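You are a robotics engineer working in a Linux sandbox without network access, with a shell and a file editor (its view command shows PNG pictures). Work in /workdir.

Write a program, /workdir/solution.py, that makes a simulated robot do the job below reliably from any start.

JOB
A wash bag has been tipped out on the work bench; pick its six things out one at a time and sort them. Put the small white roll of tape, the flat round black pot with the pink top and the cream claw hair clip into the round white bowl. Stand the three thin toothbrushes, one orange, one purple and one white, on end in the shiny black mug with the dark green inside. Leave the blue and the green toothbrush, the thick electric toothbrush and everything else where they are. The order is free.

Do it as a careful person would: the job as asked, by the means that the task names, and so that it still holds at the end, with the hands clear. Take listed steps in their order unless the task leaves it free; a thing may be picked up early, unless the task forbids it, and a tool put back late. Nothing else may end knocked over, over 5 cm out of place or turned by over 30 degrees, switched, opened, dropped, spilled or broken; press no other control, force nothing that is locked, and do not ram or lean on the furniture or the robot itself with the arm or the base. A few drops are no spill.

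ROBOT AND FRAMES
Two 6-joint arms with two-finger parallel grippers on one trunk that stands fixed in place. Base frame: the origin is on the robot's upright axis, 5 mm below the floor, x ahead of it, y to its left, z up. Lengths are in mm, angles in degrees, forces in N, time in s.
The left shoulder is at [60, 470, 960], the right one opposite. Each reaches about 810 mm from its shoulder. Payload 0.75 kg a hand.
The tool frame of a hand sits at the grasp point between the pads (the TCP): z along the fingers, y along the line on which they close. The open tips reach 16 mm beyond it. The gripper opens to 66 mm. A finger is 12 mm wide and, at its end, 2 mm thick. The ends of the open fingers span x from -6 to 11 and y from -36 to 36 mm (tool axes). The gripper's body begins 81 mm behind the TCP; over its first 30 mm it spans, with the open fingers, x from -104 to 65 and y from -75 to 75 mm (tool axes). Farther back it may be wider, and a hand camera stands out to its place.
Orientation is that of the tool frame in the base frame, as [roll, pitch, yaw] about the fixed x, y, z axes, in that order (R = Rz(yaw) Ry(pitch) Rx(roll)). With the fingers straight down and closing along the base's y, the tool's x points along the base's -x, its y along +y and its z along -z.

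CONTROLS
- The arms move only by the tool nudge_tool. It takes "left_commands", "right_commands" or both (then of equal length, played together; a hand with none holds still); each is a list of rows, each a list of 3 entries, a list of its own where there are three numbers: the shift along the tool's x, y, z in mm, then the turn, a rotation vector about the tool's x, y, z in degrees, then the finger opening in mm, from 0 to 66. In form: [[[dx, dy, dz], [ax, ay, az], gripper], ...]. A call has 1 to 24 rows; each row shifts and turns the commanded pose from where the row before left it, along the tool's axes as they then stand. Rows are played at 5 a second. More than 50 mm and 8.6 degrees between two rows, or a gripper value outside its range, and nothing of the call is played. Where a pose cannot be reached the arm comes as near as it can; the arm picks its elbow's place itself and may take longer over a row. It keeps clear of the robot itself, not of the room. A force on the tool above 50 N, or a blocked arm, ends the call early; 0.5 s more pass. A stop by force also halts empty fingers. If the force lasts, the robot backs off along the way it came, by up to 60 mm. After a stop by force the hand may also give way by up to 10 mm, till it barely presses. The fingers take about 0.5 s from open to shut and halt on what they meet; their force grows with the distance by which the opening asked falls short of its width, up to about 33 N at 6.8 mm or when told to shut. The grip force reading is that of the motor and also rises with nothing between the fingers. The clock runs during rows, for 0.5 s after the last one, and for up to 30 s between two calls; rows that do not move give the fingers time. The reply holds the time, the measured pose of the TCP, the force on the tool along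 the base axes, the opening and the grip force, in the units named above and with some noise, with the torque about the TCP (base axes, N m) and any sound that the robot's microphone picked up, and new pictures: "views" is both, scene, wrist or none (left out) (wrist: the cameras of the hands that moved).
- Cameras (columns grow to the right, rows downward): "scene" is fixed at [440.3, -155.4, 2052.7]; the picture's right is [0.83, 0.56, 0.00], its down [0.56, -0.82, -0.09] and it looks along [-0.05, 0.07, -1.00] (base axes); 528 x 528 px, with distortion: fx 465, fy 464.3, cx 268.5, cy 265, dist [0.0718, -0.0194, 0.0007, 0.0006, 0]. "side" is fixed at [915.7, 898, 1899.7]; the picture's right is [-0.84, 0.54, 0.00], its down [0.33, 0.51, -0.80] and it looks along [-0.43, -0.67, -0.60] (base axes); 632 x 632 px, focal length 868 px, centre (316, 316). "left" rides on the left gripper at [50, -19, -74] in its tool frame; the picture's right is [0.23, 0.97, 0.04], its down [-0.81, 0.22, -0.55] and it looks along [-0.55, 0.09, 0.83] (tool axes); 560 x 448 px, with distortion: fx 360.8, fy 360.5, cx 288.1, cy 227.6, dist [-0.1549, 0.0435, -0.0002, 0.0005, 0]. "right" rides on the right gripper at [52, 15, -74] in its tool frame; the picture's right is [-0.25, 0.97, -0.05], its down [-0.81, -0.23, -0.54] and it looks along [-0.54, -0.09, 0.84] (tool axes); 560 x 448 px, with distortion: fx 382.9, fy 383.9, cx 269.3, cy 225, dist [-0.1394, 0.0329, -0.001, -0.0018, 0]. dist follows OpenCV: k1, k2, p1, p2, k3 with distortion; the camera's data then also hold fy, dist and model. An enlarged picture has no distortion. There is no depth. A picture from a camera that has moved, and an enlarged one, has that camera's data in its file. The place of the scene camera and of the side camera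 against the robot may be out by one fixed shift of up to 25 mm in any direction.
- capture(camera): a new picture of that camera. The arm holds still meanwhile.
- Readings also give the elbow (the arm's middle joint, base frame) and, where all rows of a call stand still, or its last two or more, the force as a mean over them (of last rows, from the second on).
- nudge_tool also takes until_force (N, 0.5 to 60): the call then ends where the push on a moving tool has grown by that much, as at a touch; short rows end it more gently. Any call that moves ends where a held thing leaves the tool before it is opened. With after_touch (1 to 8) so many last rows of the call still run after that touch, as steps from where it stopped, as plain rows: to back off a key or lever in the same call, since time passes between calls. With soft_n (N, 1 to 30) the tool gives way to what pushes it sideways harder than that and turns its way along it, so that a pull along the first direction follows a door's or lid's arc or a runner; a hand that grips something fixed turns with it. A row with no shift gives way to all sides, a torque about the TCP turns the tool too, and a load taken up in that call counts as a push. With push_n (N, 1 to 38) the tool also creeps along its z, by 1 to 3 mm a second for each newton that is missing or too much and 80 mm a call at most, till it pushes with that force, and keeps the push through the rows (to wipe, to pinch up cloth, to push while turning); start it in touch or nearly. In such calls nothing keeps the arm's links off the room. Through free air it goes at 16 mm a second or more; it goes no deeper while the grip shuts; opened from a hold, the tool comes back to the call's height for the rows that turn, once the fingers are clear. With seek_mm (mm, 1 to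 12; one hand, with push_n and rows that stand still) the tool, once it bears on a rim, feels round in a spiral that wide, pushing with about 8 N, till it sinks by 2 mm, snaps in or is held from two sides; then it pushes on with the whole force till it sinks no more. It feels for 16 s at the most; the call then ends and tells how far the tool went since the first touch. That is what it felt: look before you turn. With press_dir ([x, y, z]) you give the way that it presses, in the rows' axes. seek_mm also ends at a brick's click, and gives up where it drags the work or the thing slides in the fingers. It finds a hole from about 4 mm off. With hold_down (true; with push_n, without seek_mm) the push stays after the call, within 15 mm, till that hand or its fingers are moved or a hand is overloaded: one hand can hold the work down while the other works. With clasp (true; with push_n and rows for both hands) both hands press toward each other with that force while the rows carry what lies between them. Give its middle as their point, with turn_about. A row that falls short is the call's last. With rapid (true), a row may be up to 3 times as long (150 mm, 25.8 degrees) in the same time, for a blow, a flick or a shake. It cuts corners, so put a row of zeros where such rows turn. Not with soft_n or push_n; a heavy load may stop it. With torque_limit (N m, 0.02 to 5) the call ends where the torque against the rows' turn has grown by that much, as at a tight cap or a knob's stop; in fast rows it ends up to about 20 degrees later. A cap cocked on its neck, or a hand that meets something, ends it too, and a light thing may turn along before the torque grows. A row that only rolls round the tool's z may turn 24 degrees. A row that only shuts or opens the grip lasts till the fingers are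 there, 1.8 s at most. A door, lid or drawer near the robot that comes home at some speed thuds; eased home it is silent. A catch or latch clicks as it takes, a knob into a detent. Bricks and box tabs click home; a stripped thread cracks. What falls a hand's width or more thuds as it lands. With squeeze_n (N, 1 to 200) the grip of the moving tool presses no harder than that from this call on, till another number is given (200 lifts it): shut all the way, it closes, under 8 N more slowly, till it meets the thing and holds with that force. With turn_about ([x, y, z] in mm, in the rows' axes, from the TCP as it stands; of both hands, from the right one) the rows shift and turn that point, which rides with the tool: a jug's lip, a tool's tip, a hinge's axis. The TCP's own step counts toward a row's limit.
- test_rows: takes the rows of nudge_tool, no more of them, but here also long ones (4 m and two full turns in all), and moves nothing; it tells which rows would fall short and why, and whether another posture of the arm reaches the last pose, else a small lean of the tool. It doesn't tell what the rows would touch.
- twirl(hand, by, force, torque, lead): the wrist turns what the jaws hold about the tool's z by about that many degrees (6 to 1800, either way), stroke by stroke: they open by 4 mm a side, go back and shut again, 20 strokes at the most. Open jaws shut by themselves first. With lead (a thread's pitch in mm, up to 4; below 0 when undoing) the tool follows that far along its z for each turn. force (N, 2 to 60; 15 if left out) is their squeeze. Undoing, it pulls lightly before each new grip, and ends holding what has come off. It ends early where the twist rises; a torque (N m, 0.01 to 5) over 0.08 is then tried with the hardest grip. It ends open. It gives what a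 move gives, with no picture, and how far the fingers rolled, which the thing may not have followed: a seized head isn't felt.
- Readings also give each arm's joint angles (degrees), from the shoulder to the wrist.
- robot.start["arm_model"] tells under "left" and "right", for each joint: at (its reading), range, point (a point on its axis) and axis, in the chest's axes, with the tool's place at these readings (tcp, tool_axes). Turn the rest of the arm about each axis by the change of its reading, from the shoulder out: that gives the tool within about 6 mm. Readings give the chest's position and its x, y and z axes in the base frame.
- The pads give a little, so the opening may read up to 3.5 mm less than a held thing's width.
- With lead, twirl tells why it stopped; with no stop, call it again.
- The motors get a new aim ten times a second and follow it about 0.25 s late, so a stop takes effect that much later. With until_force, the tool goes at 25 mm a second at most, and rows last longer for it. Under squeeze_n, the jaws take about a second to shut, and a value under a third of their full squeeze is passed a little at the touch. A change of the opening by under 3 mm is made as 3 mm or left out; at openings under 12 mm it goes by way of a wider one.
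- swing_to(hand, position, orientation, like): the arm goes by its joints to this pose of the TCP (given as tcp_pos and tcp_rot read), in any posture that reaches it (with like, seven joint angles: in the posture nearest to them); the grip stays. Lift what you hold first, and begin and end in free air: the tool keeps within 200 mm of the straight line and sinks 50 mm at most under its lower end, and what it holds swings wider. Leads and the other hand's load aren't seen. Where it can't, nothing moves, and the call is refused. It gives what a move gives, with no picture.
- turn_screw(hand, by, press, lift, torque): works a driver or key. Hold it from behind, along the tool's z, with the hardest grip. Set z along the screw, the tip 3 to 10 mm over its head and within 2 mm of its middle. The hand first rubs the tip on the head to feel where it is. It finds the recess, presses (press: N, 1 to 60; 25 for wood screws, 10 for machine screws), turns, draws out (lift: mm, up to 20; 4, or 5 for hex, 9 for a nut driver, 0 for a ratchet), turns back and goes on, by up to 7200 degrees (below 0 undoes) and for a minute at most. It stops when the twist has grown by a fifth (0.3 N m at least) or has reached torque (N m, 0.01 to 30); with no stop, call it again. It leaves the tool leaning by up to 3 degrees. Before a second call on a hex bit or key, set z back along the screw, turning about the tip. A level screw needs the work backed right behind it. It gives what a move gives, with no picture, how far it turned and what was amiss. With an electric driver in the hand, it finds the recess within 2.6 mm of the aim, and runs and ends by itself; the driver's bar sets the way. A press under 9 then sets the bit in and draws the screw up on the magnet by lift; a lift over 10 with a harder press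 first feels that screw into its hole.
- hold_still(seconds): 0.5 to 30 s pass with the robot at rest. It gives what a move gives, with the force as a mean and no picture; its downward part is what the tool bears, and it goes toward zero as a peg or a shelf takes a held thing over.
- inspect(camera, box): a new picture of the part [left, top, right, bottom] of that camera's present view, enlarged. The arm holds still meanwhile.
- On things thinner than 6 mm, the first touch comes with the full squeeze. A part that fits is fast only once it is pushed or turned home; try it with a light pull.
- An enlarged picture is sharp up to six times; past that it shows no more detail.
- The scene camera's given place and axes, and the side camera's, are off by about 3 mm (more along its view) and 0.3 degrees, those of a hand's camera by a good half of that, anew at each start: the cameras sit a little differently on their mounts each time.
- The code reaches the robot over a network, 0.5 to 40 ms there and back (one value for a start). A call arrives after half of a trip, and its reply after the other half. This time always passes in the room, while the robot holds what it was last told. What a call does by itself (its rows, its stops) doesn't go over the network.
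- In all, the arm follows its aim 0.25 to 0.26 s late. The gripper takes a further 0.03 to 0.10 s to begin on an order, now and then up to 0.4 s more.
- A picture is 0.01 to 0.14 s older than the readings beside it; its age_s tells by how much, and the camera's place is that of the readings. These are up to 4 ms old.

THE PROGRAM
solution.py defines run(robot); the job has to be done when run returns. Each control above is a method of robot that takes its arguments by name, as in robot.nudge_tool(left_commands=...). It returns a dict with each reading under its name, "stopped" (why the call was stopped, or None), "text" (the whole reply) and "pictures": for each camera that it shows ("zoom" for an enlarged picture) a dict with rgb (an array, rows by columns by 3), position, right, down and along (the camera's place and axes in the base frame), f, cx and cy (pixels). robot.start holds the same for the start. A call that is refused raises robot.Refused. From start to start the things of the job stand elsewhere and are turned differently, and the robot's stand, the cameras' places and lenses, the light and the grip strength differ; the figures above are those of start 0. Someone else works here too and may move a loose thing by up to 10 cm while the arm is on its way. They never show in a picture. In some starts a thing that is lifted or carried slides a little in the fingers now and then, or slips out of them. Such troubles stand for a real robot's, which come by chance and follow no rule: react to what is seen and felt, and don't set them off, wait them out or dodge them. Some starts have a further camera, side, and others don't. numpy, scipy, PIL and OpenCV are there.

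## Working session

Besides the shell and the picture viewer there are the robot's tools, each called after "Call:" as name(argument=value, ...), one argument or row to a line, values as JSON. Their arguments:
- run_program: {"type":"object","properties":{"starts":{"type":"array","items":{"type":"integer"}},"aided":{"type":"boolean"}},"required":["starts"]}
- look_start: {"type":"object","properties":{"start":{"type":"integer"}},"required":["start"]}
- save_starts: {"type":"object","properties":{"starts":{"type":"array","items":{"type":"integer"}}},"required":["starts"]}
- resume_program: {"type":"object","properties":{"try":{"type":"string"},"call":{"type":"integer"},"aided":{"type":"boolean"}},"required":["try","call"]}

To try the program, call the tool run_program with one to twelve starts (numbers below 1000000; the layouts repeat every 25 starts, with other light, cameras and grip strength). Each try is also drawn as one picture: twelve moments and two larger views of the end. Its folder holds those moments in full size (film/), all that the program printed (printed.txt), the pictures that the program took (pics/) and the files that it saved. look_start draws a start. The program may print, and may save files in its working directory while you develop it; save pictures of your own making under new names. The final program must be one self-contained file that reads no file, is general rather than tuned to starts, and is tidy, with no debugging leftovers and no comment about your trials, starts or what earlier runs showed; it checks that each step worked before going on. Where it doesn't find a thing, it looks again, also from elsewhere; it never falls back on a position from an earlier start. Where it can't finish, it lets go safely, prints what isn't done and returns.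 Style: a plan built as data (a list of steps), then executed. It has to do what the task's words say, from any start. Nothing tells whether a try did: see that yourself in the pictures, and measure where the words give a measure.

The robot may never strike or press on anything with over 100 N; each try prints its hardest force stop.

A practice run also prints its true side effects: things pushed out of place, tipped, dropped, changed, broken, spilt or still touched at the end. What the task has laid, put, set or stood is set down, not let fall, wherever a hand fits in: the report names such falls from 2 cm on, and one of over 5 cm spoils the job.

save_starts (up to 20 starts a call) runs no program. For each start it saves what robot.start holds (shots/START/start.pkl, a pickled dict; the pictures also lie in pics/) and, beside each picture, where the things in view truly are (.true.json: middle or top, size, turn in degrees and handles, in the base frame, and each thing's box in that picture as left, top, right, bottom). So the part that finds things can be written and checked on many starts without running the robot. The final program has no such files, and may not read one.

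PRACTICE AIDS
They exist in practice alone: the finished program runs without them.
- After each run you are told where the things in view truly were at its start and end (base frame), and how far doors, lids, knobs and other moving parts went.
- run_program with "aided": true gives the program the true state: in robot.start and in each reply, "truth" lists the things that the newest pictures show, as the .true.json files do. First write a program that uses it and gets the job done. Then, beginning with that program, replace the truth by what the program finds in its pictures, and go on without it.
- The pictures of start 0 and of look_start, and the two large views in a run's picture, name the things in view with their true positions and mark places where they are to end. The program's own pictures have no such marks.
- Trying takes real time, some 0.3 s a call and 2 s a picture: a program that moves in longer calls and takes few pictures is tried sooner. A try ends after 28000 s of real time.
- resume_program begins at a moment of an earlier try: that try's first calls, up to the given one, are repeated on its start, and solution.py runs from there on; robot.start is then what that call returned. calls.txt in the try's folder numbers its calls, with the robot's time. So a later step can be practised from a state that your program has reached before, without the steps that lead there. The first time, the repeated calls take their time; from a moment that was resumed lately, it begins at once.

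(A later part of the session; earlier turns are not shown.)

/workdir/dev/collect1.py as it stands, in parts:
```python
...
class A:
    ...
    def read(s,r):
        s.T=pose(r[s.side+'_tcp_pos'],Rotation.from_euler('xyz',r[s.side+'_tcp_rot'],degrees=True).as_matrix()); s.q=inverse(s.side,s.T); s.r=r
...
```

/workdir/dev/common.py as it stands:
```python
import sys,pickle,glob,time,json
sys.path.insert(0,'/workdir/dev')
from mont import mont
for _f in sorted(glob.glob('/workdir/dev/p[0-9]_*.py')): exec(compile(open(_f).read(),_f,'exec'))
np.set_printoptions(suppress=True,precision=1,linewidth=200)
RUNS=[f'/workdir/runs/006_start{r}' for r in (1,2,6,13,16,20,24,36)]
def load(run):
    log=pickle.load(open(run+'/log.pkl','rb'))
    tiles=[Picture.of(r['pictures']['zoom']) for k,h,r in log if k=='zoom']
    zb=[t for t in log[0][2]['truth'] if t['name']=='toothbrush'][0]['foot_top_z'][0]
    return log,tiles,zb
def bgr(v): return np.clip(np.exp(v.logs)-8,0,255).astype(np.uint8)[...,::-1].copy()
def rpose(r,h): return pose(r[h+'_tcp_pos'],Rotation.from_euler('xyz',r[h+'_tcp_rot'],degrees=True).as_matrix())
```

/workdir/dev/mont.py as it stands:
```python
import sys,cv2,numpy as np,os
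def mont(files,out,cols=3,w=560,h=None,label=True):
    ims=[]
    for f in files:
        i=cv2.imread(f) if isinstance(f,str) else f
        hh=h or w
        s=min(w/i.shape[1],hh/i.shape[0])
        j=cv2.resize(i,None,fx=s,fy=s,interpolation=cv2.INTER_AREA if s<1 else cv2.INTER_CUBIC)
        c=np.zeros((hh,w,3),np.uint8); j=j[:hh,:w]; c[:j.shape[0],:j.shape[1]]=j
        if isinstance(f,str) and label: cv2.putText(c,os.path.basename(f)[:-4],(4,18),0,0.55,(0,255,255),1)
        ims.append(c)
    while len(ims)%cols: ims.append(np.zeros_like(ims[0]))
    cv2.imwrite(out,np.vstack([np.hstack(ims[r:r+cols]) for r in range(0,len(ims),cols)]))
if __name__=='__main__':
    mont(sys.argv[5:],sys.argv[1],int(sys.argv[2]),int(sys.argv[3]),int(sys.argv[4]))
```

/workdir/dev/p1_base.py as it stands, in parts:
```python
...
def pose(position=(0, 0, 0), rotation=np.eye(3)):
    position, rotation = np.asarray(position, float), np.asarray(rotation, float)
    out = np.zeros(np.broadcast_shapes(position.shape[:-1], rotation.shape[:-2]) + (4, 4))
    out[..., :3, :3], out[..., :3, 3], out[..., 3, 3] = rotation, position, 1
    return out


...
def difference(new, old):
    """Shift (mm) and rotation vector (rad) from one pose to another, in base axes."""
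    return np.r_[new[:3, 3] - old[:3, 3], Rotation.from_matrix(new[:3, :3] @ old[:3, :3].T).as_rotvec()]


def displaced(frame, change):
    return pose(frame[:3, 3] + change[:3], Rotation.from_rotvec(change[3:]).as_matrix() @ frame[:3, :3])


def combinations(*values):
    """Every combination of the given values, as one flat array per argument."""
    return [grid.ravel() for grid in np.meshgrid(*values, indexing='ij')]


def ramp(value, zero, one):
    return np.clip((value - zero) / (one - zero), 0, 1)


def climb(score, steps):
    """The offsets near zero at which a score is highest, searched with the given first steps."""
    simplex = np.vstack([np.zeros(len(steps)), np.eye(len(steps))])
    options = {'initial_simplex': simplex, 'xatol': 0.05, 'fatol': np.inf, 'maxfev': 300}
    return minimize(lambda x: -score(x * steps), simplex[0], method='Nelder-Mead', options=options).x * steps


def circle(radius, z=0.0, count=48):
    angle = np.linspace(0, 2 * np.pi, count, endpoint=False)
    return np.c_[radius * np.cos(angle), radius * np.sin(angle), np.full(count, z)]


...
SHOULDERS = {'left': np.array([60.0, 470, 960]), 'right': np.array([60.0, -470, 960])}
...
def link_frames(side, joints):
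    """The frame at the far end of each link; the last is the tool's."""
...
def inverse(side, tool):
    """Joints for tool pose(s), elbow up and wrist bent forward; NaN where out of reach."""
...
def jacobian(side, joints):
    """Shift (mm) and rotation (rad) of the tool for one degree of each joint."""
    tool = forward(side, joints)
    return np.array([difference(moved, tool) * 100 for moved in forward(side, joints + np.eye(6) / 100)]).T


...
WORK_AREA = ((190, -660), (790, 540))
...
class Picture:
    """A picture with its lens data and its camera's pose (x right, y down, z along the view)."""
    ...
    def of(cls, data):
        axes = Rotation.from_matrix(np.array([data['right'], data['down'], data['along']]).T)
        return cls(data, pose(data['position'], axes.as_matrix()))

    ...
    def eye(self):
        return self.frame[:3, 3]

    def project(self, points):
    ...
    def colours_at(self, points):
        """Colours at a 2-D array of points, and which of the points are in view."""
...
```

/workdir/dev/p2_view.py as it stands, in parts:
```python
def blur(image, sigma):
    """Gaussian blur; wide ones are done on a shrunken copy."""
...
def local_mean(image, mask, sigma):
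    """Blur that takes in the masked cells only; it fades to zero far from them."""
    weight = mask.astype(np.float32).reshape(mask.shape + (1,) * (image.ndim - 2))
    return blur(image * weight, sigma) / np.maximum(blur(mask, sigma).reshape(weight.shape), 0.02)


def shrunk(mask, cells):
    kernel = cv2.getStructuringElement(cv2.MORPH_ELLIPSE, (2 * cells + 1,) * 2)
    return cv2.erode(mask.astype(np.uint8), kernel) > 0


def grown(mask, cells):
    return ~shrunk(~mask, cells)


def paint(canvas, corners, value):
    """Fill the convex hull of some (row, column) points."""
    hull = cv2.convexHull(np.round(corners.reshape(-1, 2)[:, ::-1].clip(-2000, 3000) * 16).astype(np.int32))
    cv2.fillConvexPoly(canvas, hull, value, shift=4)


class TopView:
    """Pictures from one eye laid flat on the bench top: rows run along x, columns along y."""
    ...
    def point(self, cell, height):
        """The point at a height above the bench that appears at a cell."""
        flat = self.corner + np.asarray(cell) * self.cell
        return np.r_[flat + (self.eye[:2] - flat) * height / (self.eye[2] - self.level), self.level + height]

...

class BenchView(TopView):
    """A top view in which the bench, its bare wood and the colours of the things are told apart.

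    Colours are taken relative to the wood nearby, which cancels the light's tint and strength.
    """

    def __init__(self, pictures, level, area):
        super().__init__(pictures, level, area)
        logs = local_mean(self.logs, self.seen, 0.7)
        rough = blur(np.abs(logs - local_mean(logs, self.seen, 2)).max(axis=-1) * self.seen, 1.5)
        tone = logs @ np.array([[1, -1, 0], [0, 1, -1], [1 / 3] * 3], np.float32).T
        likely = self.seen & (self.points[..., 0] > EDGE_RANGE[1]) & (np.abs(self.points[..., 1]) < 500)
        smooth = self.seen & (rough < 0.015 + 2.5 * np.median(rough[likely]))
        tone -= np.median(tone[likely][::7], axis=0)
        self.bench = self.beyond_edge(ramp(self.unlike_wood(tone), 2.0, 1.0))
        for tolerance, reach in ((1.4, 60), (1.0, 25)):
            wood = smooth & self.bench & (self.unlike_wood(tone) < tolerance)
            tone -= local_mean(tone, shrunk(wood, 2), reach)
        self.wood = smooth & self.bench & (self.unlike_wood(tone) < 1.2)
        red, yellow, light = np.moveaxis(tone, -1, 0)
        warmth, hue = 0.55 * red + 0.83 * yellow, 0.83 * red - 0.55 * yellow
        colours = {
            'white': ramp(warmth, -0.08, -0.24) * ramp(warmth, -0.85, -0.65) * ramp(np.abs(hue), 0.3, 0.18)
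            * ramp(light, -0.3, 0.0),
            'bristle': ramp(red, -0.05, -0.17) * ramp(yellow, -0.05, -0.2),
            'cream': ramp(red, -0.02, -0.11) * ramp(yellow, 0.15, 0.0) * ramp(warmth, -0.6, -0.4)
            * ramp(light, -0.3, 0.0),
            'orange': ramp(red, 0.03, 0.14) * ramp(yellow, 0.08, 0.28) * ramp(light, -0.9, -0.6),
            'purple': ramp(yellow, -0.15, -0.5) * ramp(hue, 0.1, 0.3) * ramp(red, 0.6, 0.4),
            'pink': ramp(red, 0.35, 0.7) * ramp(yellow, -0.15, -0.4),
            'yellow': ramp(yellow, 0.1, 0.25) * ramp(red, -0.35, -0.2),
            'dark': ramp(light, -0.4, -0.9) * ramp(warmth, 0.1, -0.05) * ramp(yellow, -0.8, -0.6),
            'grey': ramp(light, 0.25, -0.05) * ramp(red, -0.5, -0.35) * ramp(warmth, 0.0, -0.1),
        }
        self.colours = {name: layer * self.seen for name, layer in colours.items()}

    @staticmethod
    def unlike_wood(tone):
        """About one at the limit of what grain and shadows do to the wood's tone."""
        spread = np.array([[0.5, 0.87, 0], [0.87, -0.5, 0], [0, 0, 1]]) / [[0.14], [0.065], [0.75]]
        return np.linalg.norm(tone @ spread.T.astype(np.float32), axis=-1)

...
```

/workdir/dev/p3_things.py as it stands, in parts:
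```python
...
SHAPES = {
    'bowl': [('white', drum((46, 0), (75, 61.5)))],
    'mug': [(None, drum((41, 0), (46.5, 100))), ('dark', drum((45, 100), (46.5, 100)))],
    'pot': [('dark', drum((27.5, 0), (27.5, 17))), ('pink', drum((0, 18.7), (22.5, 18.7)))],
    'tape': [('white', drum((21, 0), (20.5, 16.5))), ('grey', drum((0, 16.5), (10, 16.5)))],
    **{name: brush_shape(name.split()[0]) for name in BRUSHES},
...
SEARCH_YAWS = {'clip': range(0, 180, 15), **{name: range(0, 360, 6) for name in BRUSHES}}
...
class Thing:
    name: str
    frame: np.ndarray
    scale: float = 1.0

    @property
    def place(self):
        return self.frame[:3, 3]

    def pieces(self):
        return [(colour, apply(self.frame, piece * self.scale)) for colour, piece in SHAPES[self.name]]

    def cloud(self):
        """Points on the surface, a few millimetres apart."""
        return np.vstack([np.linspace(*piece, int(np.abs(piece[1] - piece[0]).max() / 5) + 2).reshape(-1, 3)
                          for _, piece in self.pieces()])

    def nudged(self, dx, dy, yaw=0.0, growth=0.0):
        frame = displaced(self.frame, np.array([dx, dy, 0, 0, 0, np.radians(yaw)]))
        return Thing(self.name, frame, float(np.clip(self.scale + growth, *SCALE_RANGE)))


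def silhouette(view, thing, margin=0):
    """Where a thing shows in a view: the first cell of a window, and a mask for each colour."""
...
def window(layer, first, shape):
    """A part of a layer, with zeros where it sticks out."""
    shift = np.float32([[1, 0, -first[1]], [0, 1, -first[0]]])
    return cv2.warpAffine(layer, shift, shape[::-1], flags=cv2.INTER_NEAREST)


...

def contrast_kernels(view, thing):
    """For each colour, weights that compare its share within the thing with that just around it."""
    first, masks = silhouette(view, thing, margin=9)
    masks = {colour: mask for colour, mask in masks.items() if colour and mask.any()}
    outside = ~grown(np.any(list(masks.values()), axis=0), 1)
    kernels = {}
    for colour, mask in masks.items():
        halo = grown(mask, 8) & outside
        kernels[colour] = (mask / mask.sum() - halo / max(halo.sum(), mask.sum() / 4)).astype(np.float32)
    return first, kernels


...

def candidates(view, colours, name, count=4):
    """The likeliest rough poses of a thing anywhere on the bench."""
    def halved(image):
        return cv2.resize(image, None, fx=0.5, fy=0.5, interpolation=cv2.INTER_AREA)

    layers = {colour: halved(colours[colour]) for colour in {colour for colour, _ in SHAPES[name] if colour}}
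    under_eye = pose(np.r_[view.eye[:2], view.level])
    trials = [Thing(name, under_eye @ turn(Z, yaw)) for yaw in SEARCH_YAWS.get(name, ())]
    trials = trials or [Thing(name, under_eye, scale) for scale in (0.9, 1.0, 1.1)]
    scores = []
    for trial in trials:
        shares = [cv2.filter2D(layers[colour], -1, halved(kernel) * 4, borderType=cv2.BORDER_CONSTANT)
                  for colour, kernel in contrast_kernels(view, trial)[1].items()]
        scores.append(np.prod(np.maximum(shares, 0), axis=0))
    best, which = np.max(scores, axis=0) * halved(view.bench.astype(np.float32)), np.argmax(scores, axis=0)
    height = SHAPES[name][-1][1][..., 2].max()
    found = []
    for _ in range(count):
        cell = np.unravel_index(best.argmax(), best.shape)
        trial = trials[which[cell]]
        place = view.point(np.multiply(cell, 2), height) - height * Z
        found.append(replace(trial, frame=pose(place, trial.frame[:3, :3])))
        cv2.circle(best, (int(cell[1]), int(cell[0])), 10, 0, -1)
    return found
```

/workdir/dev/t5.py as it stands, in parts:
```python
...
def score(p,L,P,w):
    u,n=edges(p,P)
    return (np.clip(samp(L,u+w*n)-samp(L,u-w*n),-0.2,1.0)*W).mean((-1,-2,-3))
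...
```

View /workdir/pics/a.png

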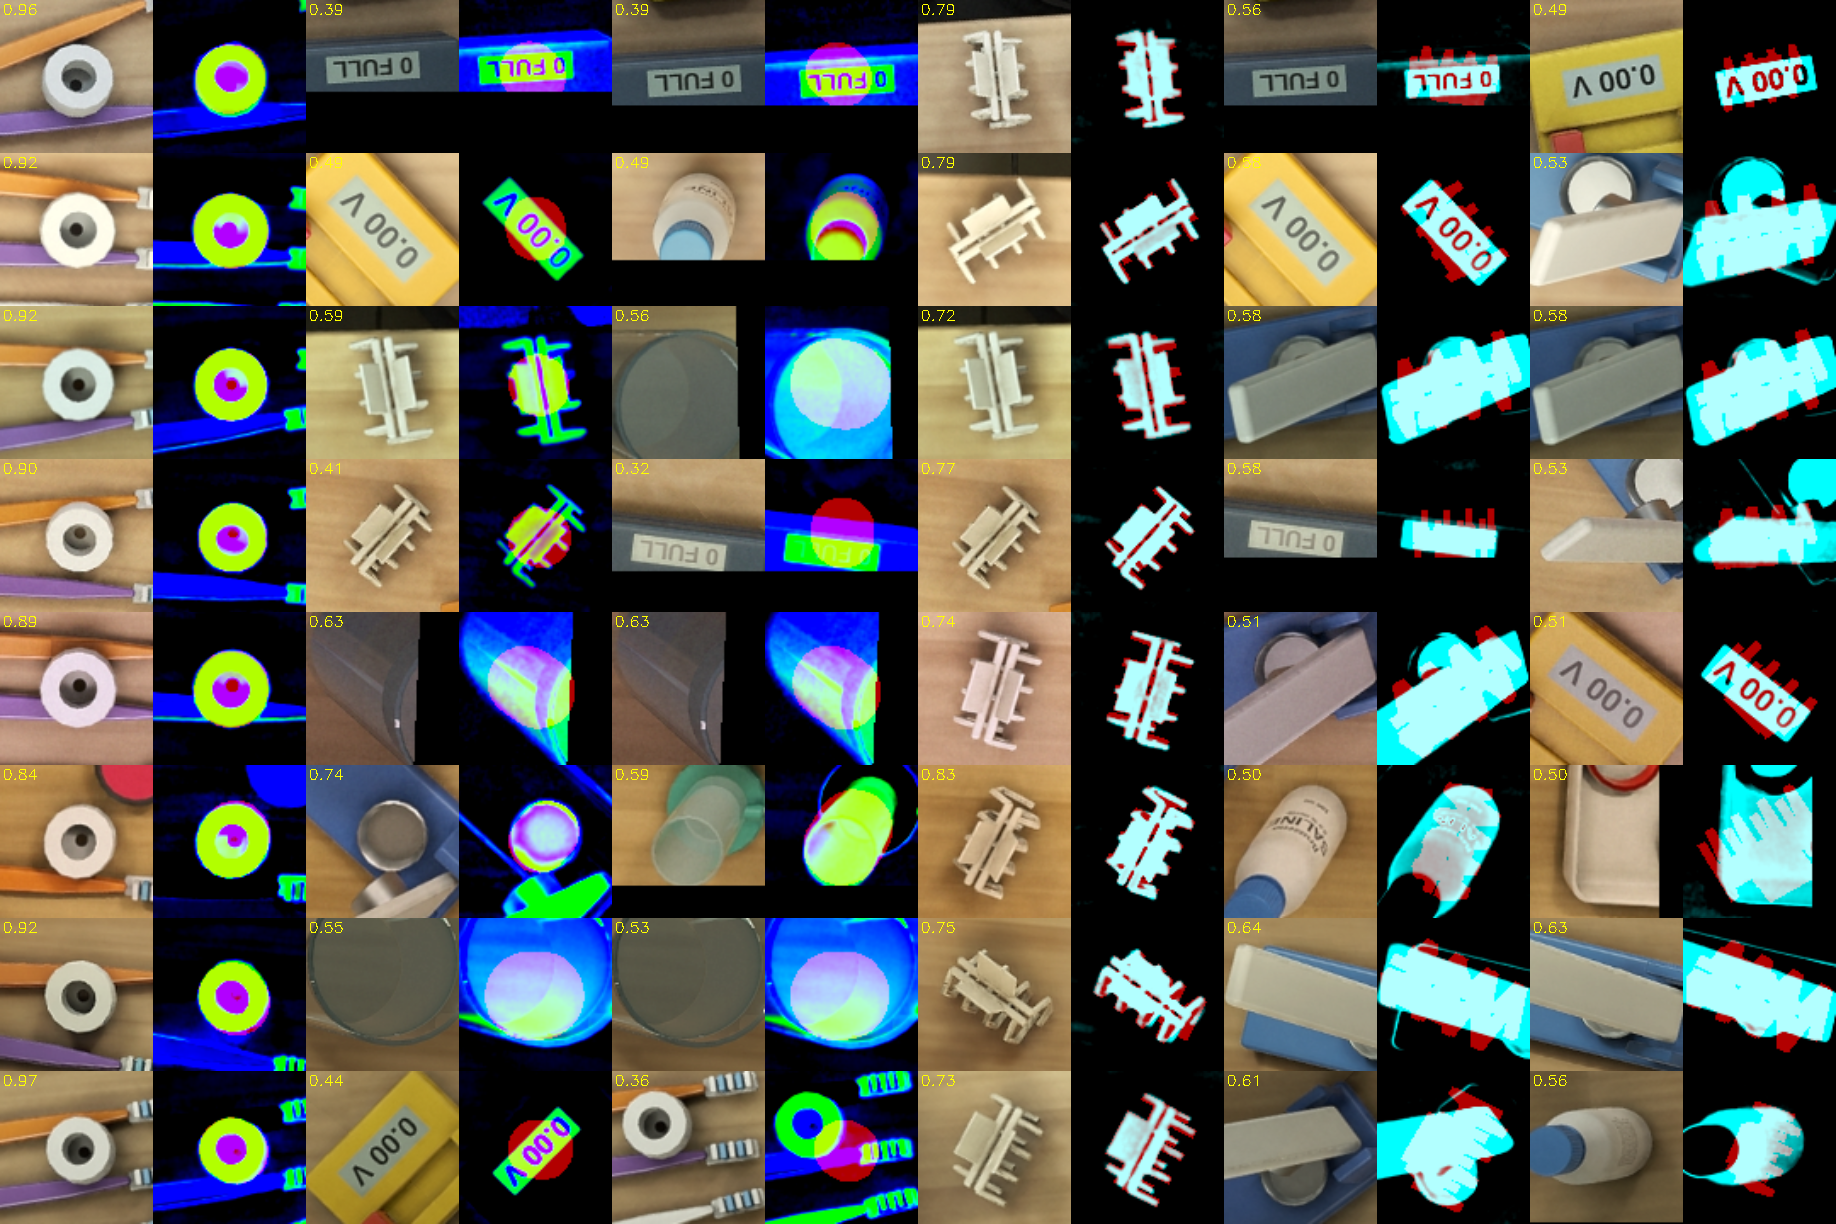

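```bash
cd /workdir && python3 - <<'EOF'
s=open('dev/p3_things.py').read()
a=s.index('def contrast_kernels'); b=s.index('def candidates')
s=s[:a]+'''def contrast_kernel(mask):
    """Weights that compare a layer's mean on a mask with its mean just around it."""
    halo = grown(mask, 8) & ~grown(mask, 1)
    return (mask / max(mask.sum(), 1) - halo / max(halo.sum(), 1)).astype(np.float32)


def likeness(view, thing, taken):
    """From zero to one: how well a thing's colours show at its pose, and how freely it lies there."""
    first, masks = silhouette(view, thing, margin=15)
    whole = np.any(list(masks.values()), axis=0)
    free = 1 - window(taken, first, whole.shape)
    shares = [np.sum(window(view.colours[colour], first, whole.shape) * free * contrast_kernel(mask))
              for colour, mask in masks.items() if colour]
    ground = window(view.ground, first, whole.shape)[grown(whole, 14) & ~grown(whole, 6)].mean()
    return np.prod(np.maximum(shares, 0)) ** (1 / len(shares)) * ramp(ground, -0.2, 0.6)


def fitted(view, thing, taken):
    """The thing shifted, turned and sized to cover its colours best; taken cells count for nothing."""
    def cover(change):
        first, masks = silhouette(view, thing.nudged(*change))
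        return sum(np.sum(window(gains[colour], first, mask.shape)[mask]) for colour, mask in masks.items() if colour)

    gains = {colour: (view.colours[colour] - 0.35) * (1 - taken) for colour in thing.colours}
    for _ in range(2):
        thing = thing.nudged(*climb(cover, np.array([3, 3, 4, 0.05])))
    return thing


def candidates(view, name, taken, count=5):
    """The likeliest rough poses of a thing anywhere on the bench."""
    def halved(image):
        return cv2.resize(image, None, fx=0.5, fy=0.5, interpolation=cv2.INTER_AREA)

    model = Thing(name, pose(np.r_[view.eye[:2], view.level]))
    trials = [model.nudged(0, 0, yaw) for yaw in SEARCH_YAWS.get(name, ())]
    trials = trials or [model.nudged(0, 0, 0, growth) for growth in (-0.1, 0, 0.1)]
    layers = {colour: halved(view.colours[colour] * (1 - taken)) for colour in model.colours}
    scores = []
    for trial in trials:
        shares = [cv2.filter2D(layers[colour], -1, halved(contrast_kernel(mask)), borderType=cv2.BORDER_CONSTANT)
                  for colour, mask in silhouette(view, trial, margin=9)[1].items() if colour]
        scores.append(np.prod(np.maximum(shares, 0), axis=0))
    best, which = np.max(scores, axis=0) * halved(view.bench.astype(np.float32)), np.argmax(scores, axis=0)
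    for _ in range(count):
        cell = np.unravel_index(best.argmax(), best.shape)
        place = view.point(np.multiply(cell, 2), model.height)
        yield trials[which[cell]].nudged(*(place - model.place)[:2])
        cv2.circle(best, (int(cell[1]), int(cell[0])), 12, 0, -1)


def resting(thing, level, others):
    """A round thing raised and tilted so that it rests as low as it can on the bench and the others."""
    rim = thing.place * (1, 1, 0) + circle(thing.radius, level)
    support = np.vstack([rim] + [other.cloud() for other in others]) - thing.place * (1, 1, 0)
    support = support[(np.hypot(*support[:, :2].T) < thing.radius - 1) | (support[:, 2] <= level)]
    support = support[np.hypot(*support[:, :2].T) < thing.radius + 1]
    slopes = np.transpose(combinations(*[np.linspace(-0.4, 0.4, 17)] * 2))
    heights = np.max(support[:, 2] - slopes @ support[:, :2].T, axis=1)
    best = np.argmin(heights + np.linalg.norm(slopes, axis=1))
    tilt = Rotation.from_rotvec([slopes[best, 1], -slopes[best, 0], 0]).as_matrix()
    return replace(thing, frame=pose(np.r_[thing.place[:2], heights[best]], tilt))
'''
s=s.replace('''    def pieces(self):''','''    @property
    def radius(self):
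        return self.scale * max(piece[..., 0].max() for _, piece in SHAPES[self.name])

    @property
    def height(self):
        return self.scale * max(piece[..., 2].max() for _, piece in SHAPES[self.name])

    @property
    def colours(self):
        return {colour for colour, _ in SHAPES[self.name] if colour}

    def pieces(self):''')
open('dev/p3_things.py','w').write(s)
s=open('dev/p2_view.py').read()
s=s.replace('''        self.colours = {name: layer * self.seen for name, layer in colours.items()}
''','''        self.colours = {name: layer * self.seen for name, layer in colours.items()}
        self.ground = np.max([self.unlike_wood(tone) < 1.5, ~self.bench, colours['orange'], colours['purple']], axis=0)
        self.grains = {cell: self.grain(self.wood, cell) for cell in (1, 2)}
''')
s=s.replace('''

class BenchView''','''
    def grain(self, wood, size=1):
        """The wood's pattern at a scale of some cells, with the light and the contrast evened out."""
        light = self.logs.mean(axis=-1)
        band = (local_mean(light, wood, 0.9 * size) - local_mean(light, wood, 3.5 * size)) * wood
        return band / np.sqrt(local_mean(band ** 2, wood, 10 * size) + 0.004 ** 2)


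class BenchView''')
open('dev/p2_view.py','w').write(s)
EOF
cat > dev/p4_calib.py <<'EOF'


# ------------------------------------------------------- where the hands are
# The readings are off by millimetres and degrees, and the scene camera by more. All places are
# therefore kept as the scene camera sees them, and a hand finds itself there by the wood's grain.

# The edges of a fingertip as the hand's camera sees them; y counts from the finger's inner face.
FINGERTIP_OUTLINE = np.array([[-8.3, 1.5, 0], [-2.6, 0, 16], [7.4, 0, 16], [7.4, 1.6, 16], [10.2, 9.6, 0]])
# Sections of a finger: z, lowest x, highest x, inner y, outer y.
FINGER_SECTIONS = np.array([[16, -2.6, 7.4, 0, 1.6], [0, -8.3, 10.2, 1, 9.6], [-33, -22, 17, 3, 25],
                            [-55, -32, 28, 4, 29]])


def both_fingers(points, opening):
    return np.array([(points + opening / 2 * Y) * (1, side, 1) for side in (-1, 1)])


def mount_error(pictures, opening):
    """How far a hand's camera sits from its given place, from the fingertips in pictures in the tool frame."""
    def contrast(errors, lights, width):
        pixels = pictures[0].project(edges - np.asarray(errors)[..., None, None, None, :])
        along = pixels[..., -1:, :, :, :] - pixels[..., :1, :, :, :]
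        outward = along[..., ::-1] * [[[-1, 1]], [[1, -1]]] / np.linalg.norm(along, axis=-1, keepdims=True)
        outside, inside = (np.moveaxis(pixels + reach * outward, -1, 0)[::-1] for reach in (width, -width))
        steps = [map_coordinates(light, outside, order=1) - map_coordinates(light, inside, order=1)
                 for light in lights]
        return np.mean(np.tanh(np.divide(steps, 80)) * (2, 1, 0.3, 2), axis=(0, -1, -2, -3))

    corners = both_fingers(FINGERTIP_OUTLINE, opening)
    edges = np.linspace(corners[:, :-1], corners[:, 1:], 12)[1:-1]
    soft, sharp = ([blur(picture.data['rgb'].mean(axis=-1), sigma) for picture in pictures] for sigma in (1.5, 0.8))
    trials = np.transpose(combinations(np.arange(-6, 7.0), np.arange(-6, 7.0), np.arange(-10, 11.0)))
    rough = trials[contrast(trials, soft, 3).argmax()]
    return rough + climb(lambda change: contrast(rough + change, sharp, 1.2), np.full(3, 0.7))


def finger_mask(picture, opening):
    """The pixels that the fingers may hide, in a picture in the tool frame."""
    mask = np.zeros(picture.data['rgb'].shape[:2], np.uint8)
    corners = np.array([[[x, y, z] for x in (x0 - 2, x1 + 2) for y in (y0 - 2, y1 + 2)]
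                        for z, x0, x1, y0, y1 in FINGER_SECTIONS])
    for finger in both_fingers(corners, opening):
        pixels = picture.project(np.linspace(finger[:-1], finger[1:], 12)).reshape(-1, 2)
        paint(mask, pixels[pixels[:, 0] > -1000, ::-1], 1)
    return mask


class GrainMatcher:
    """Finds the pose from which a hand's picture shows the same wood grain as the bench view."""

    def __init__(self, bench, picture):
        self.bench, self.picture = bench, picture
        points = bench.points[::8, ::8]
        near = np.linalg.norm(points - picture.eye, axis=-1) < 120 + 1.4 * (picture.eye[2] - bench.level)
        points = points[picture.colours_at(points)[1] & near & bench.wood[::8, ::8]][:, :2]
        self.area = (points.min(axis=0) - 16, points.max(axis=0) + 16) if len(points) > 30 else None

    def hand_grain(self, frame, cell):
        view = TopView([replace(self.picture, frame=frame)], self.bench.level, self.area, cell)
        logs = blur(view.logs, 0.8)
        slope = np.hypot(cv2.Sobel(logs, -1, 1, 0), cv2.Sobel(logs, -1, 0, 1)).mean(axis=-1) / 8
        smooth = shrunk(view.seen & (slope < 0.05), 3 - cell)
        return view, view.grain(smooth, 1), smooth

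    def bench_grain(self, cell, margin=0):
        first = (self.area[0] - self.bench.corner).astype(int) - margin * cell
        shape = tuple((self.area[1] - self.area[0]).astype(int) + 2 * margin * cell)
        return [np.ascontiguousarray(window(layer, first, shape)[::cell, ::cell])
                for layer in (self.bench.grains[cell], self.bench.wood.astype(np.float32))]

    def slid(self, frame, reach):
        """The level shift of a pose, within reach, that matches best; with its score."""
        margin = int(reach // 2)
        _, grain, smooth = self.hand_grain(frame, 2)
        wanted, wood = self.bench_grain(2, margin)
        overlap = cv2.matchTemplate(wood, smooth.astype(np.float32), cv2.TM_CCORR)
        scores = cv2.matchTemplate(wanted, grain, cv2.TM_CCORR) / np.sqrt(np.abs(overlap) + 50)
        shift = 2 * (np.array(np.unravel_index(scores.argmax(), scores.shape)) - margin)
        return scores.max(), displaced(frame, np.r_[shift, 0, 0, 0, 0])

    def refined(self, frame, cell, rounds):
        """Gauss-Newton on all six axes: the correlation, the pose and the pose's information matrix."""
        wanted, wood = self.bench_grain(cell)
        for _ in range(rounds):
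            view, grain, smooth = self.hand_grain(frame, cell)
            used = shrunk(smooth & (wood > 0), 1)
            if used.sum() * cell ** 2 < 1500:
                return 0.0, frame, None
            slope = np.stack([g[used] for g in np.gradient((grain + wanted) / 2, cell)], axis=-1)
            rays = view.points[used] - view.eye
            slope = np.c_[slope, -np.sum(slope * rays[:, :2], axis=1) / rays[:, 2]]
            slope = np.c_[slope, np.cross(rays, slope)]
            miss = (grain - wanted)[used]
            weighted = slope.T / (1 + miss ** 2)
            information = weighted @ slope + np.diag([0.01] * 3 + [100] * 3)
            step = 1.6 * np.linalg.solve(information, weighted @ miss)
            frame = displaced(frame, step)
            if np.abs(step[:3]).max() < 0.04 * cell:
                break
        return np.corrcoef(grain[used], wanted[used])[0, 1], frame, information

    def search(self, guesses, reach):
        """The best match near any of the guessed poses."""
        if self.area is None:
            return 0.0, guesses[0], None
        starts = sorted((self.slid(guess, reach) for guess in guesses), key=lambda start: -start[0])
        best = max((self.refined(frame, 2, 20) for _, frame in starts[:4]), key=lambda match: match[0])
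        best = self.refined(self.slid(best[1], 12)[1], 2, 20)
        return self.refined(best[1], 1, 12)
EOF
cat > dev/t8.py <<'EOF'
exec(open('/workdir/dev/common.py').read())
O=np.load('dev/offs.npy'); E=[]; t=time.time()
for s in range(40):
    r=pickle.load(open(f'shots/{s}/start.pkl','rb'))
    for h in ('left','right'):
        p=Picture.of(r['pictures'][h]); p.frame=np.linalg.inv(rpose(r,h))@p.frame
        E.append(mount_error([p],r[h+'_opening']))
d=np.array(E)+O; print(d.mean(0),np.sort(np.linalg.norm(d,axis=1))[[40,70,75,77,78,79]],time.time()-t)
ims=[]
for run in RUNS:
    log,tiles,zb=load(run); v=BenchView(tiles,zb,WORK_AREA)
    P=[(a[0],r) for k,a,r in log if k=='go' and r.get('pictures')]
    def tp(h,r):
        p=Picture.of(r['pictures'][h]); p.frame=np.linalg.inv(rpose(r,h))@p.frame; return p
    M={h:mount_error([tp(g,r) for g,r in P if g==h][:3],66) for h in SHOULDERS}
    out=[]; t=time.time()
    for h,r in P:
        p=tp(h,r); p.frame[:3,3]+=M[h]; p.hidden=finger_mask(p,r[h+'_opening']); mt=p.frame; T=rpose(r,h); p.frame=T@mt
        if len(ims)<8 and run==RUNS[1]: ims.append((p.data['rgb'][...,::-1]*0.7+p.hidden[...,None]*[0,0,70]).astype(np.uint8))
        G=[displaced(p.frame,np.r_[0,0,dz,0,0,np.radians(a)]) for a in (-4,-2,0,2,4) for dz in (-16,0,16)]
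        c,f,I=GrainMatcher(v,p).search(G,50)
        out.append((h,{k:x for k,x in r.items() if k!='pictures'},c,f,mt,I))
    print(run[-7:],'%.1f'%((time.time()-t)/len(P)),' '.join('%.2f'%o[2] for o in out))
    pickle.dump(out,open(run+'/reg2.pkl','wb'))
mont(ims[4:8],'pics/a.png',4,420,336)
EOF
python3 dev/t8.py
```

```text
[-0.  0.  0.] [ 0.2  0.3  0.4  1.   1.6 13.3] 3.769351005554199
_start1 0.7 0.86 0.90 0.80 0.82 0.74 0.73 0.79 0.78 0.85 0.75 0.81 0.81 0.80 0.75 0.76 0.70
_start2 0.8 0.58 0.78 0.52 0.56 0.66 0.64 0.57 0.79 0.79 0.85 0.73 0.77 0.78 0.82 0.83 0.81
_start6 0.7 0.74 0.87 0.71 0.70 0.68 0.69 0.72 0.74 0.87 0.82 0.72 0.80 0.80 0.82 0.70 0.75
start13 0.9 0.72 0.79 0.65 0.65 0.68 0.64 0.59 0.63 0.74 0.74 0.67 0.48 0.65 0.66 0.68 0.72Traceback (most recent call last):
  File "/workdir/dev/t8.py", line 15, in <module>
    M={h:mount_error([tp(g,r) for g,r in P if g==h][:3],66) for h in SHOULDERS}
         ~~~~~~~~~~~^^^^^^^^^^^^^^^^^^^^^^^^^^^^^^^^^^^^^^^
  File "/workdir/dev/p4_calib.py", line 33, in mount_error
    rough = trials[contrast(trials, soft, 3).argmax()]
                   ~~~~~~~~^^^^^^^^^^^^^^^^^
  File "/workdir/dev/p4_calib.py", line 21, in contrast
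    pixels = pictures[0].project(edges - np.asarray(errors)[..., None, None, None, :])
             ~~~~~~~~^^^
IndexError: list index out of range
```

View /workdir/pics/a.png

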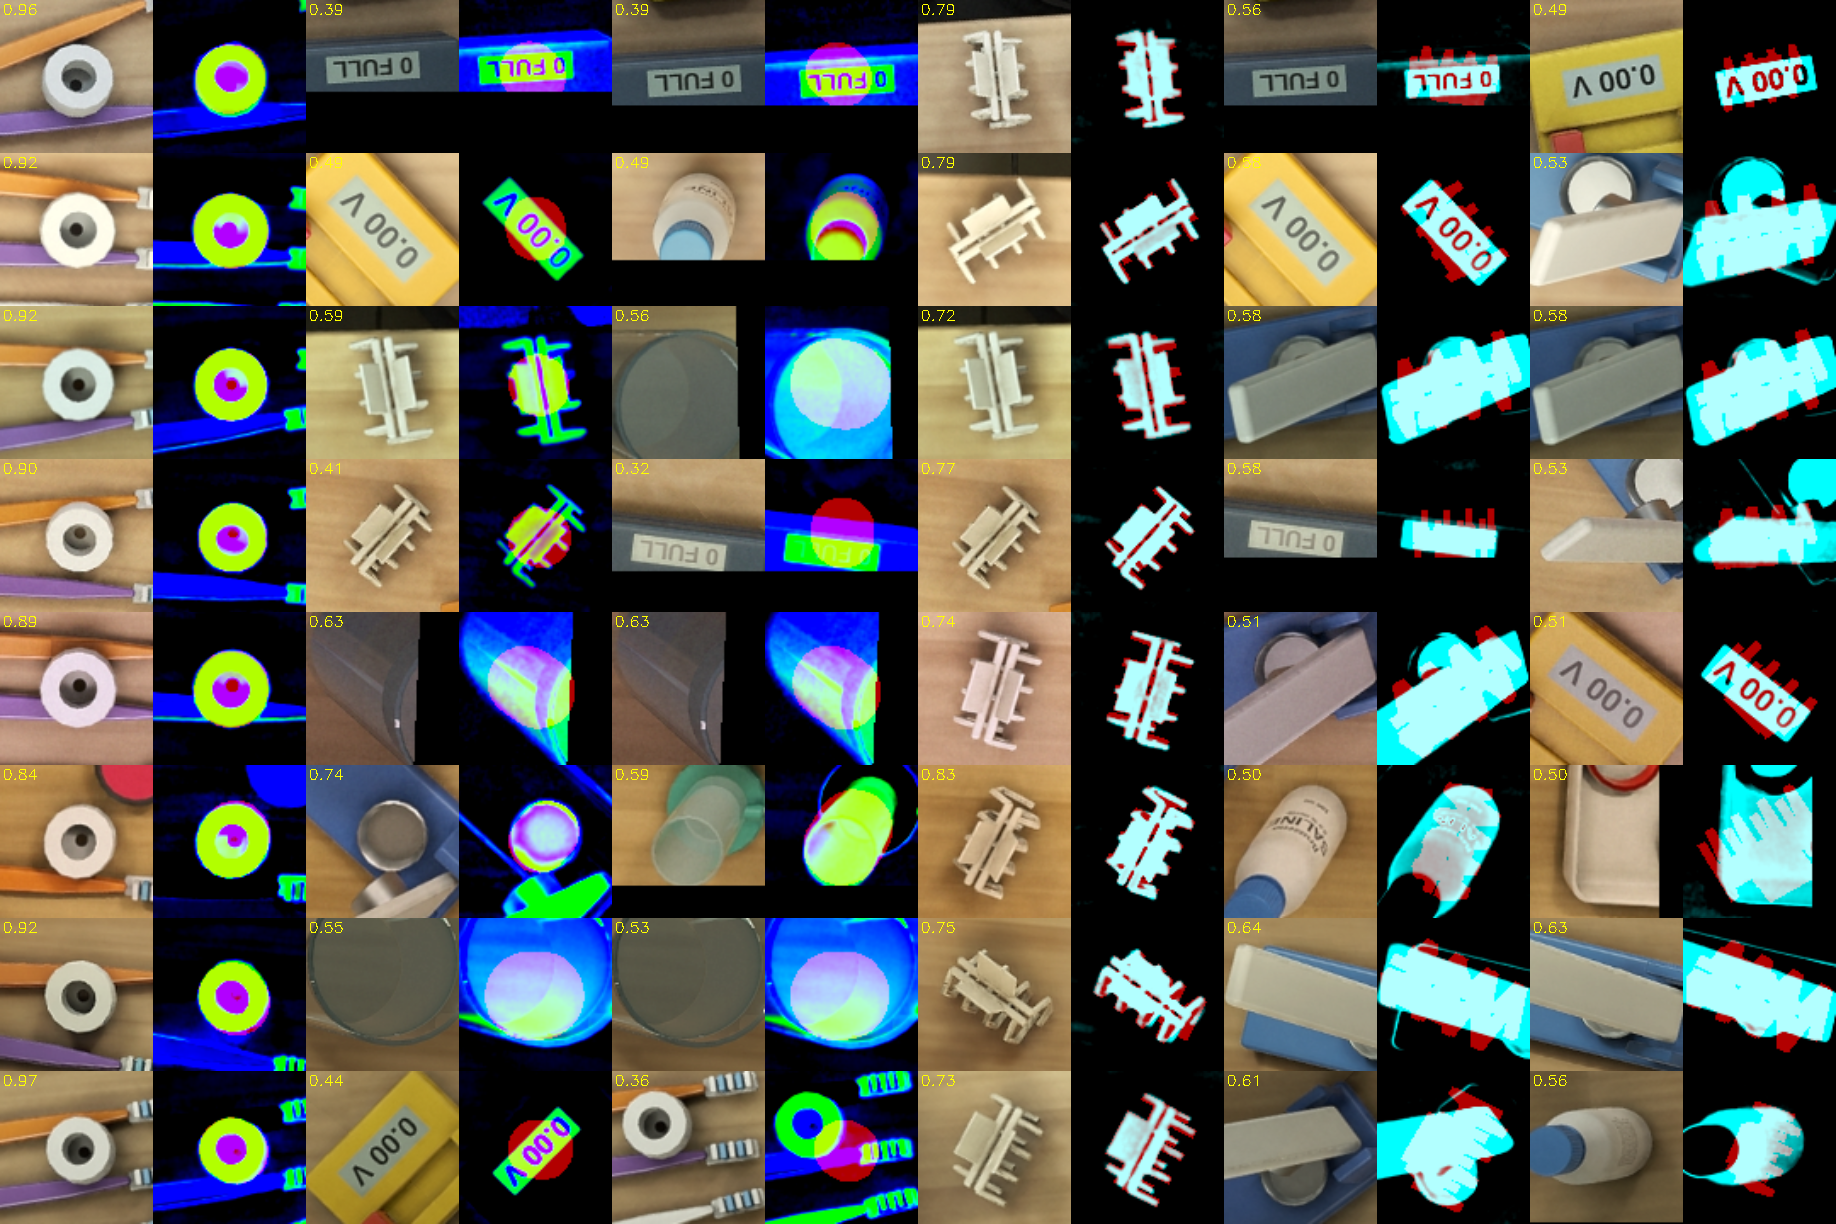

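```bash
cd /workdir && sed -i 's/66) for h in SHOULDERS}/66) for h in {g for g,_ in P}}/; s/^for run in RUNS:/for run in RUNS[4:]:/; /^mont(ims/d' dev/t8.py && python3 dev/t8.py
cat > dev/t9.py <<'EOF'
exec(open('/workdir/dev/common.py').read())
np.set_printoptions(precision=2)
S=np.r_[1,1,1,[57.3]*3]
data=[]
for run in RUNS:
    log,tiles,zb=load(run); eye=tiles[0].eye
    obs=[]
    for h,r,c,f,mt,I in pickle.load(open(run+'/reg2.pkl','rb')):
        if c<0.45: continue
        T=rpose(r,h); q=inverse(h,T); e=difference(f@np.linalg.inv(mt),T)
        obs.append((h,q,T,e*S,jacobian(h,q)*S[:,None]))
    data.append((eye,obs))
pickle.dump(data,open('dev/errs.pkl','wb'))
for eye,obs in data[:2]+data[5:6]:
    for h,q,T,e,J in obs: print(h[0],q.round().astype(int),e.round(1),np.linalg.solve(J[3:,3:],e[3:]).round(1))
    print()
EOF
python3 dev/t9.py
```

```text
[-0.  0.  0.] [ 0.2  0.3  0.4  1.   1.6 13.3] 3.5312976837158203
start16 0.8 0.71 0.83 0.53 0.66
start20 0.7 0.78 0.78 0.72 0.80 0.81 0.79 0.80 0.74 0.72 0.81 0.81 0.71 0.78 0.78 0.73 0.77
start24 0.6 0.74 0.85 0.69 0.81 0.73 0.76 0.77 0.82 0.89 0.89 0.84 0.87 0.88 0.86 0.83 0.83
start36 0.8 0.66 0.82 0.69 0.32 0.23 0.70 0.73 0.76 0.83 0.74 0.73 0.78 0.80 0.82 0.71 0.74
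l [-41  15  51   0 102   0] [ -2.5 -10.7   6.2  -2.8  -0.6  -1.2] [-2.  -2.3  0.4]
l [-39  14  87   0  56 150] [  1.2 -12.3   7.2  -2.9  -0.5  -0.2] [-2.2 -2.3  0.7]
l [-25   8  92   0  76  60] [  0.  -11.3   3.2  -2.7  -1.3  -0.3] [-2.  -2.3  0.6]
l [-48  27  70   0  53 -60] [ -2.  -13.6   9.1  -2.7  -0.2  -0.2] [-2.  -2.1  0.6]
l [-51  23  82   0  42  -1] [ -1.6 -11.7   8.3  -2.7  -0.4   0.1] [-1.7 -2.4  0.4]
l [-51  39  51   0  80   0] [ -2.8 -14.7   5.2  -3.1  -0.1  -0.6] [-2.  -2.5  0.6]
l [-51  45  51   0  79   0] [ -2.8 -15.    4.4  -3.2  -0.   -0.5] [-2.1 -2.5  0.7]
r [ 41  15  51   0 102   0] [ -1.  -17.5   3.    0.7   2.5   0.2] [2.2 1.4 0.8]
r [  39   14   87    0   56 -150] [  2.9 -17.7   1.1   1.4   2.3  -1.3] [2.2 0.9 0.9]
r [ 24   8  92   1  76 -61] [ -0.5 -17.4   2.1   1.7   2.1  -1.3] [2.4 1.2 0.9]
r [48 27 70  0 53 60] [  1.4 -17.7   0.3   0.8   2.9  -1. ] [2.3 1.3 0.8]
r [54 30 67  0 48  0] [  2.5 -19.2  -0.7   0.3   2.8  -1.3] [1.7 1.4 1.3]
r [54 45 42  0 75  0] [  0.8 -18.4   0.6   0.3   2.7  -0.8] [2.1 1.3 0.9]
r [54 50 42  0 74  0] [  0.9 -18.6   0.7   0.3   2.8  -1. ] [2.2 1.4 1. ]
r [ -3   0 115  76  56  27] [  7.  -18.9  10.6   3.    0.5  -0.8] [2.7 0.7 0.6]
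r [ 42   0 112 -67  41 -43] [  4.5 -27.5  -3.1   1.3   1.6  -2.6] [2.5 1.7 0.5]

l [-42  15  52   0 102   0] [-12.3  16.9   9.1  -4.    2.2  -1.9] [-4.9 -1.  -0.1]
l [-40  14  71   0  72 150] [-7.7 16.6  9.5 -4.2  1.7 -0.3] [-4.3 -1.4 -0. ]
l [-25   8  76   0  92  60] [-8.6 20.2  7.1 -5.1  1.3 -0.5] [-5.2 -0.9 -0.1]
l [-49  28  53   1  70 -60] [-9.6 13.1  7.9 -3.5  2.4 -0.3] [-4.  -1.  -0.4]
l [-56  40  34   1  72   0] [-8.3 17.3  7.9 -3.3  2.7 -1.1] [-4.2 -1.2 -0.1]
l [-56  40  43   1  64   0] [-7.4 16.6  7.  -3.3  2.8 -0.3] [-4.1 -1.2 -0.2]
l [-56  42  44   0  66   0] [-7.8 23.2  7.2 -3.3  3.1  0.1] [-4.2 -1.  -0.4]
r [ 41  15  51   0 103   0] [-10.8   7.    6.1   1.1   1.1  -2.1] [1.1 0.1 2.6]
r [  40   14   70    0   72 -150] [-6.   7.1  5.4  1.7  1.3 -2.4] [ 1.1 -0.1  2.7]
r [ 25   8  75   0  93 -60] [-8.6  4.3  5.1  1.3  0.6 -2.5] [1.3 0.  2.6]
r [48 27 54  0 69 60] [-9.1  9.6  4.2  1.6  1.8 -2.1] [1.1 0.  2.6]
r [49 16 75  0 55  1] [-8.8  7.   3.4  1.5  1.9 -2.4] [0.9 0.1 2.8]
r [49 32 48  0 88  0] [-9.5  8.   3.5  1.1  1.3 -2.4] [1.2 0.  2.6]
r [49 38 47  0 91  0] [-9.4  7.5  2.8  0.9  1.2 -2.5] [1.2 0.1 2.7]
r [ -2  -4 103  65  61  46] [-5.6  2.3 11.2  2.3  1.5 -1.5] [ 1.4 -0.4  2.2]
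r [ 42  -4  98 -53  50 -63] [-7.2  2.2  3.5  2.7  0.7 -1.9] [0.9 0.5 2.7]

l [-42  15  51   1 102   0] [ 1.4 -6.5  4.  -0.6  1.2  1.4] [-0.9  0.5 -1.8]
l [-40  14  86   1  56 150] [ 6.2 -7.2  2.6 -1.3  1.   1.9] [-0.9 -0.  -1.9]
l [-25   8  91   0  77  60] [ 3.7 -4.8  2.5 -0.7  0.7  2. ] [-0.8  0.4 -1.9]
l [-48  27  70   1  54 -60] [ 3.2 -9.7  1.3 -0.9  1.7  1.7] [-1.   0.5 -1.8]
l [-56  37  56   1  53  -1] [ 3.9 -7.9  1.1 -0.6  1.8  1.7] [-0.7  0.5 -2. ]
l [-56  44  47   1  63   0] [ 3.6 -8.2  0.8 -0.4  1.5  1.8] [-0.6  0.5 -2. ]
l [-56  48  47   1  62   0] [ 3.9 -8.9  0.  -0.5  1.5  1.8] [-0.8  0.5 -1.9]
r [ 42  15  51  -1 102   0] [  5.7 -20.1   3.6  -2.8  -0.4  -1.5] [-2.6  1.5  0.4]
r [  40   15   86   -1   57 -149] [  8.4 -15.7   0.9  -2.8   0.1   0.3] [-2.2  1.9  0.1]
r [ 25   8  91   0  77 -60] [  6.  -20.1   2.7  -3.2   0.3   0.2] [-2.9  1.6  0.3]
r [48 27 70  0 54 60] [  4.7 -13.   -0.6  -2.8  -0.7   0. ] [-2.6  1.7  0.3]
r [49 18 88 -1 40  0] [  3.5 -14.    0.   -2.7  -0.3   0.5] [-2.1  1.8  0.1]
r [49 33 62  0 76  0] [  5.8 -18.1   1.8  -2.8  -0.9  -0. ] [-2.6  1.5  0.2]
r [49 39 62  0 75  0] [  5.9 -17.9   1.8  -2.8  -0.9   0.3] [-2.6  1.5  0.2]
r [ -3  -1 114  74  56  29] [ 0.2 -6.2 -2.5 -1.8  1.7  2.9] [-3.6  2.3  1.2]
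r [ 43  -1 111 -66  42 -44] [  9.9 -14.5   8.3  -1.7  -1.5   0. ] [-2.4  0.7  0.5]
```

```bash
cd /workdir && cat > dev/t10.py <<'EOF'
exec(open('/workdir/dev/common.py').read())
np.set_printoptions(precision=2)
data=pickle.load(open('dev/errs.pkl','rb'))
def feats(eye,h,q,T,J):
    p=T[:3,3]; F={}; L=link_frames(h,q); z3=np.zeros((3,3))
    F['*shift']=np.eye(6)[:,:3]
    F['*yaw']=np.r_[np.cross(Z,p-eye)/57.3,Z][:,None]
    F['*scale']=np.r_[(p-eye)/1000,0,0,0][:,None]
    for j in range(6): F[f'j{j}']=J[:,j:j+1]
    for j in (3,4): F[f'r{j}']=(J[:,j]*[0,0,0,1,1,1])[:,None]
    for j in (0,2,3,4,5): F[f't{j}']=np.vstack([L[j][:3,:3],z3])
    F['tb']=np.eye(6)[:,:3]
    F['roll45']=(J[:,3]-np.r_[L[3][:3,1]*200/57.3,0,0,0])[:,None]
    F['roll45b']=(J[:,3]-np.r_[L[2][:3,1]*200/57.3,0,0,0])[:,None]
    return F
KS=[]
for eye,obs in data:
    Fs=[feats(eye,h,q,T,J) for h,q,T,e,J in obs]; n=len(obs)
    same=np.array([[a[0]==b[0] for b in obs] for a in obs]); Q=np.array([o[1] for o in obs])
    K={}
    for k in Fs[0]:
        P=np.vstack([f[k] for f in Fs]); K[k]=P@P.T*(1 if k[0]=='*' else np.kron(same,np.ones((6,6))))
    for nm,l in (('rbf40',40),('rbf100',100)):
        R=np.exp(-0.5*(((Q[:,None]-Q)[...,:5]/l)**2).sum(-1))*same
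        K[nm+'p']=np.kron(R,np.diag([1,1,1,0,0,0])); K[nm+'r']=np.kron(R,np.diag([0,0,0,1,1,1]))
    K['np']=np.kron(np.eye(n),np.diag([1,1,1,0,0,0])); K['nr']=np.kron(np.eye(n),np.diag([0,0,0,1,1,1]))
    KS.append((K,np.concatenate([o[3] for o in obs])))
def fit(names):
    def nll(x):
        t=0; g=np.zeros(len(x))
        for K,y in KS:
            C=sum(np.exp(2*a)*K[k] for a,k in zip(x,names)); Ci=np.linalg.inv(C); al=Ci@y
            t+=0.5*(y@al+np.linalg.slogdet(C)[1]); W=Ci-np.outer(al,al)
            g+=[np.exp(2*a)*(W*K[k]).sum() for a,k in zip(x,names)]
        return t,g
    r=minimize(nll,np.zeros(len(names)),jac=True,method='L-BFGS-B',bounds=[(-5,4)]*len(names))
    print('%.1f'%r.fun,' '.join('%s=%.2f'%(k,np.exp(a)) for k,a in zip(names,r.x)))
    E=[]
    for K,y in KS:
        C=sum(np.exp(2*a)*K[k] for a,k in zip(r.x,names)); Ci=np.linalg.inv(C); al=Ci@y
        E+=[np.linalg.solve(Ci[i:i+6,i:i+6],al[i:i+6]) for i in range(0,len(y),6)]
    print('  LOO rms',np.sqrt(np.mean(np.square(E),0)),'max',np.abs(E).max(0))
fit(list(KS[0][0]))
fit(['*shift','*yaw','*scale','j0','j1','j2','j3','j4','j5','r3','r4','rbf100p','rbf100r','np','nr'])
fit(['*shift','*scale','j0','j1','j2','j3','j4','j5','r3','r4','tb','rbf100p','np','nr'])
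print(np.mean([np.mean([o[3] for o in obs],0) for _,obs in data],0),[np.mean([o[3][2] for o in obs],0).round(1) for _,obs in data])
EOF
OMP_NUM_THREADS=1 python3 dev/t10.py
```

```text
159.2 *shift=8.95 *yaw=0.15 *scale=9.99 j0=0.74 j1=0.21 j2=0.18 j3=2.45 j4=1.50 j5=1.95 r3=0.01 r4=0.67 t0=0.01 t2=0.01 t3=0.01 t4=0.01 t5=1.09 tb=4.74 roll45=0.01 roll45b=0.01 rbf40p=0.01 rbf40r=0.01 rbf100p=0.01 rbf100r=0.14 np=1.07 nr=0.17
  LOO rms [1.04 1.51 1.32 0.22 0.22 0.16] max [ 4.56  7.04 10.38  1.64  1.51  1.17]
203.6 *shift=11.21 *yaw=0.51 *scale=12.59 j0=1.04 j1=0.15 j2=0.17 j3=2.44 j4=1.42 j5=1.95 r3=0.01 r4=0.51 rbf100p=1.67 rbf100r=0.18 np=1.30 nr=0.17
  LOO rms [1.35 1.74 1.32 0.22 0.22 0.16] max [5.11 8.04 9.67 1.63 1.49 1.17]
185.2 *shift=9.46 *scale=11.02 j0=0.69 j1=0.22 j2=0.23 j3=2.47 j4=1.52 j5=1.93 r3=0.01 r4=0.18 tb=5.40 rbf100p=0.01 np=1.31 nr=0.18
  LOO rms [1.32 1.65 1.32 0.23 0.22 0.16] max [5.12 7.31 9.67 1.58 1.52 1.2 ]
[-1.19 -1.12  3.7  -0.79  0.5   0.94] [np.float64(3.6), np.float64(6.3), np.float64(3.6), np.float64(1.9), np.float64(7.6), np.float64(1.8), np.float64(1.8), np.float64(3.0)]
```

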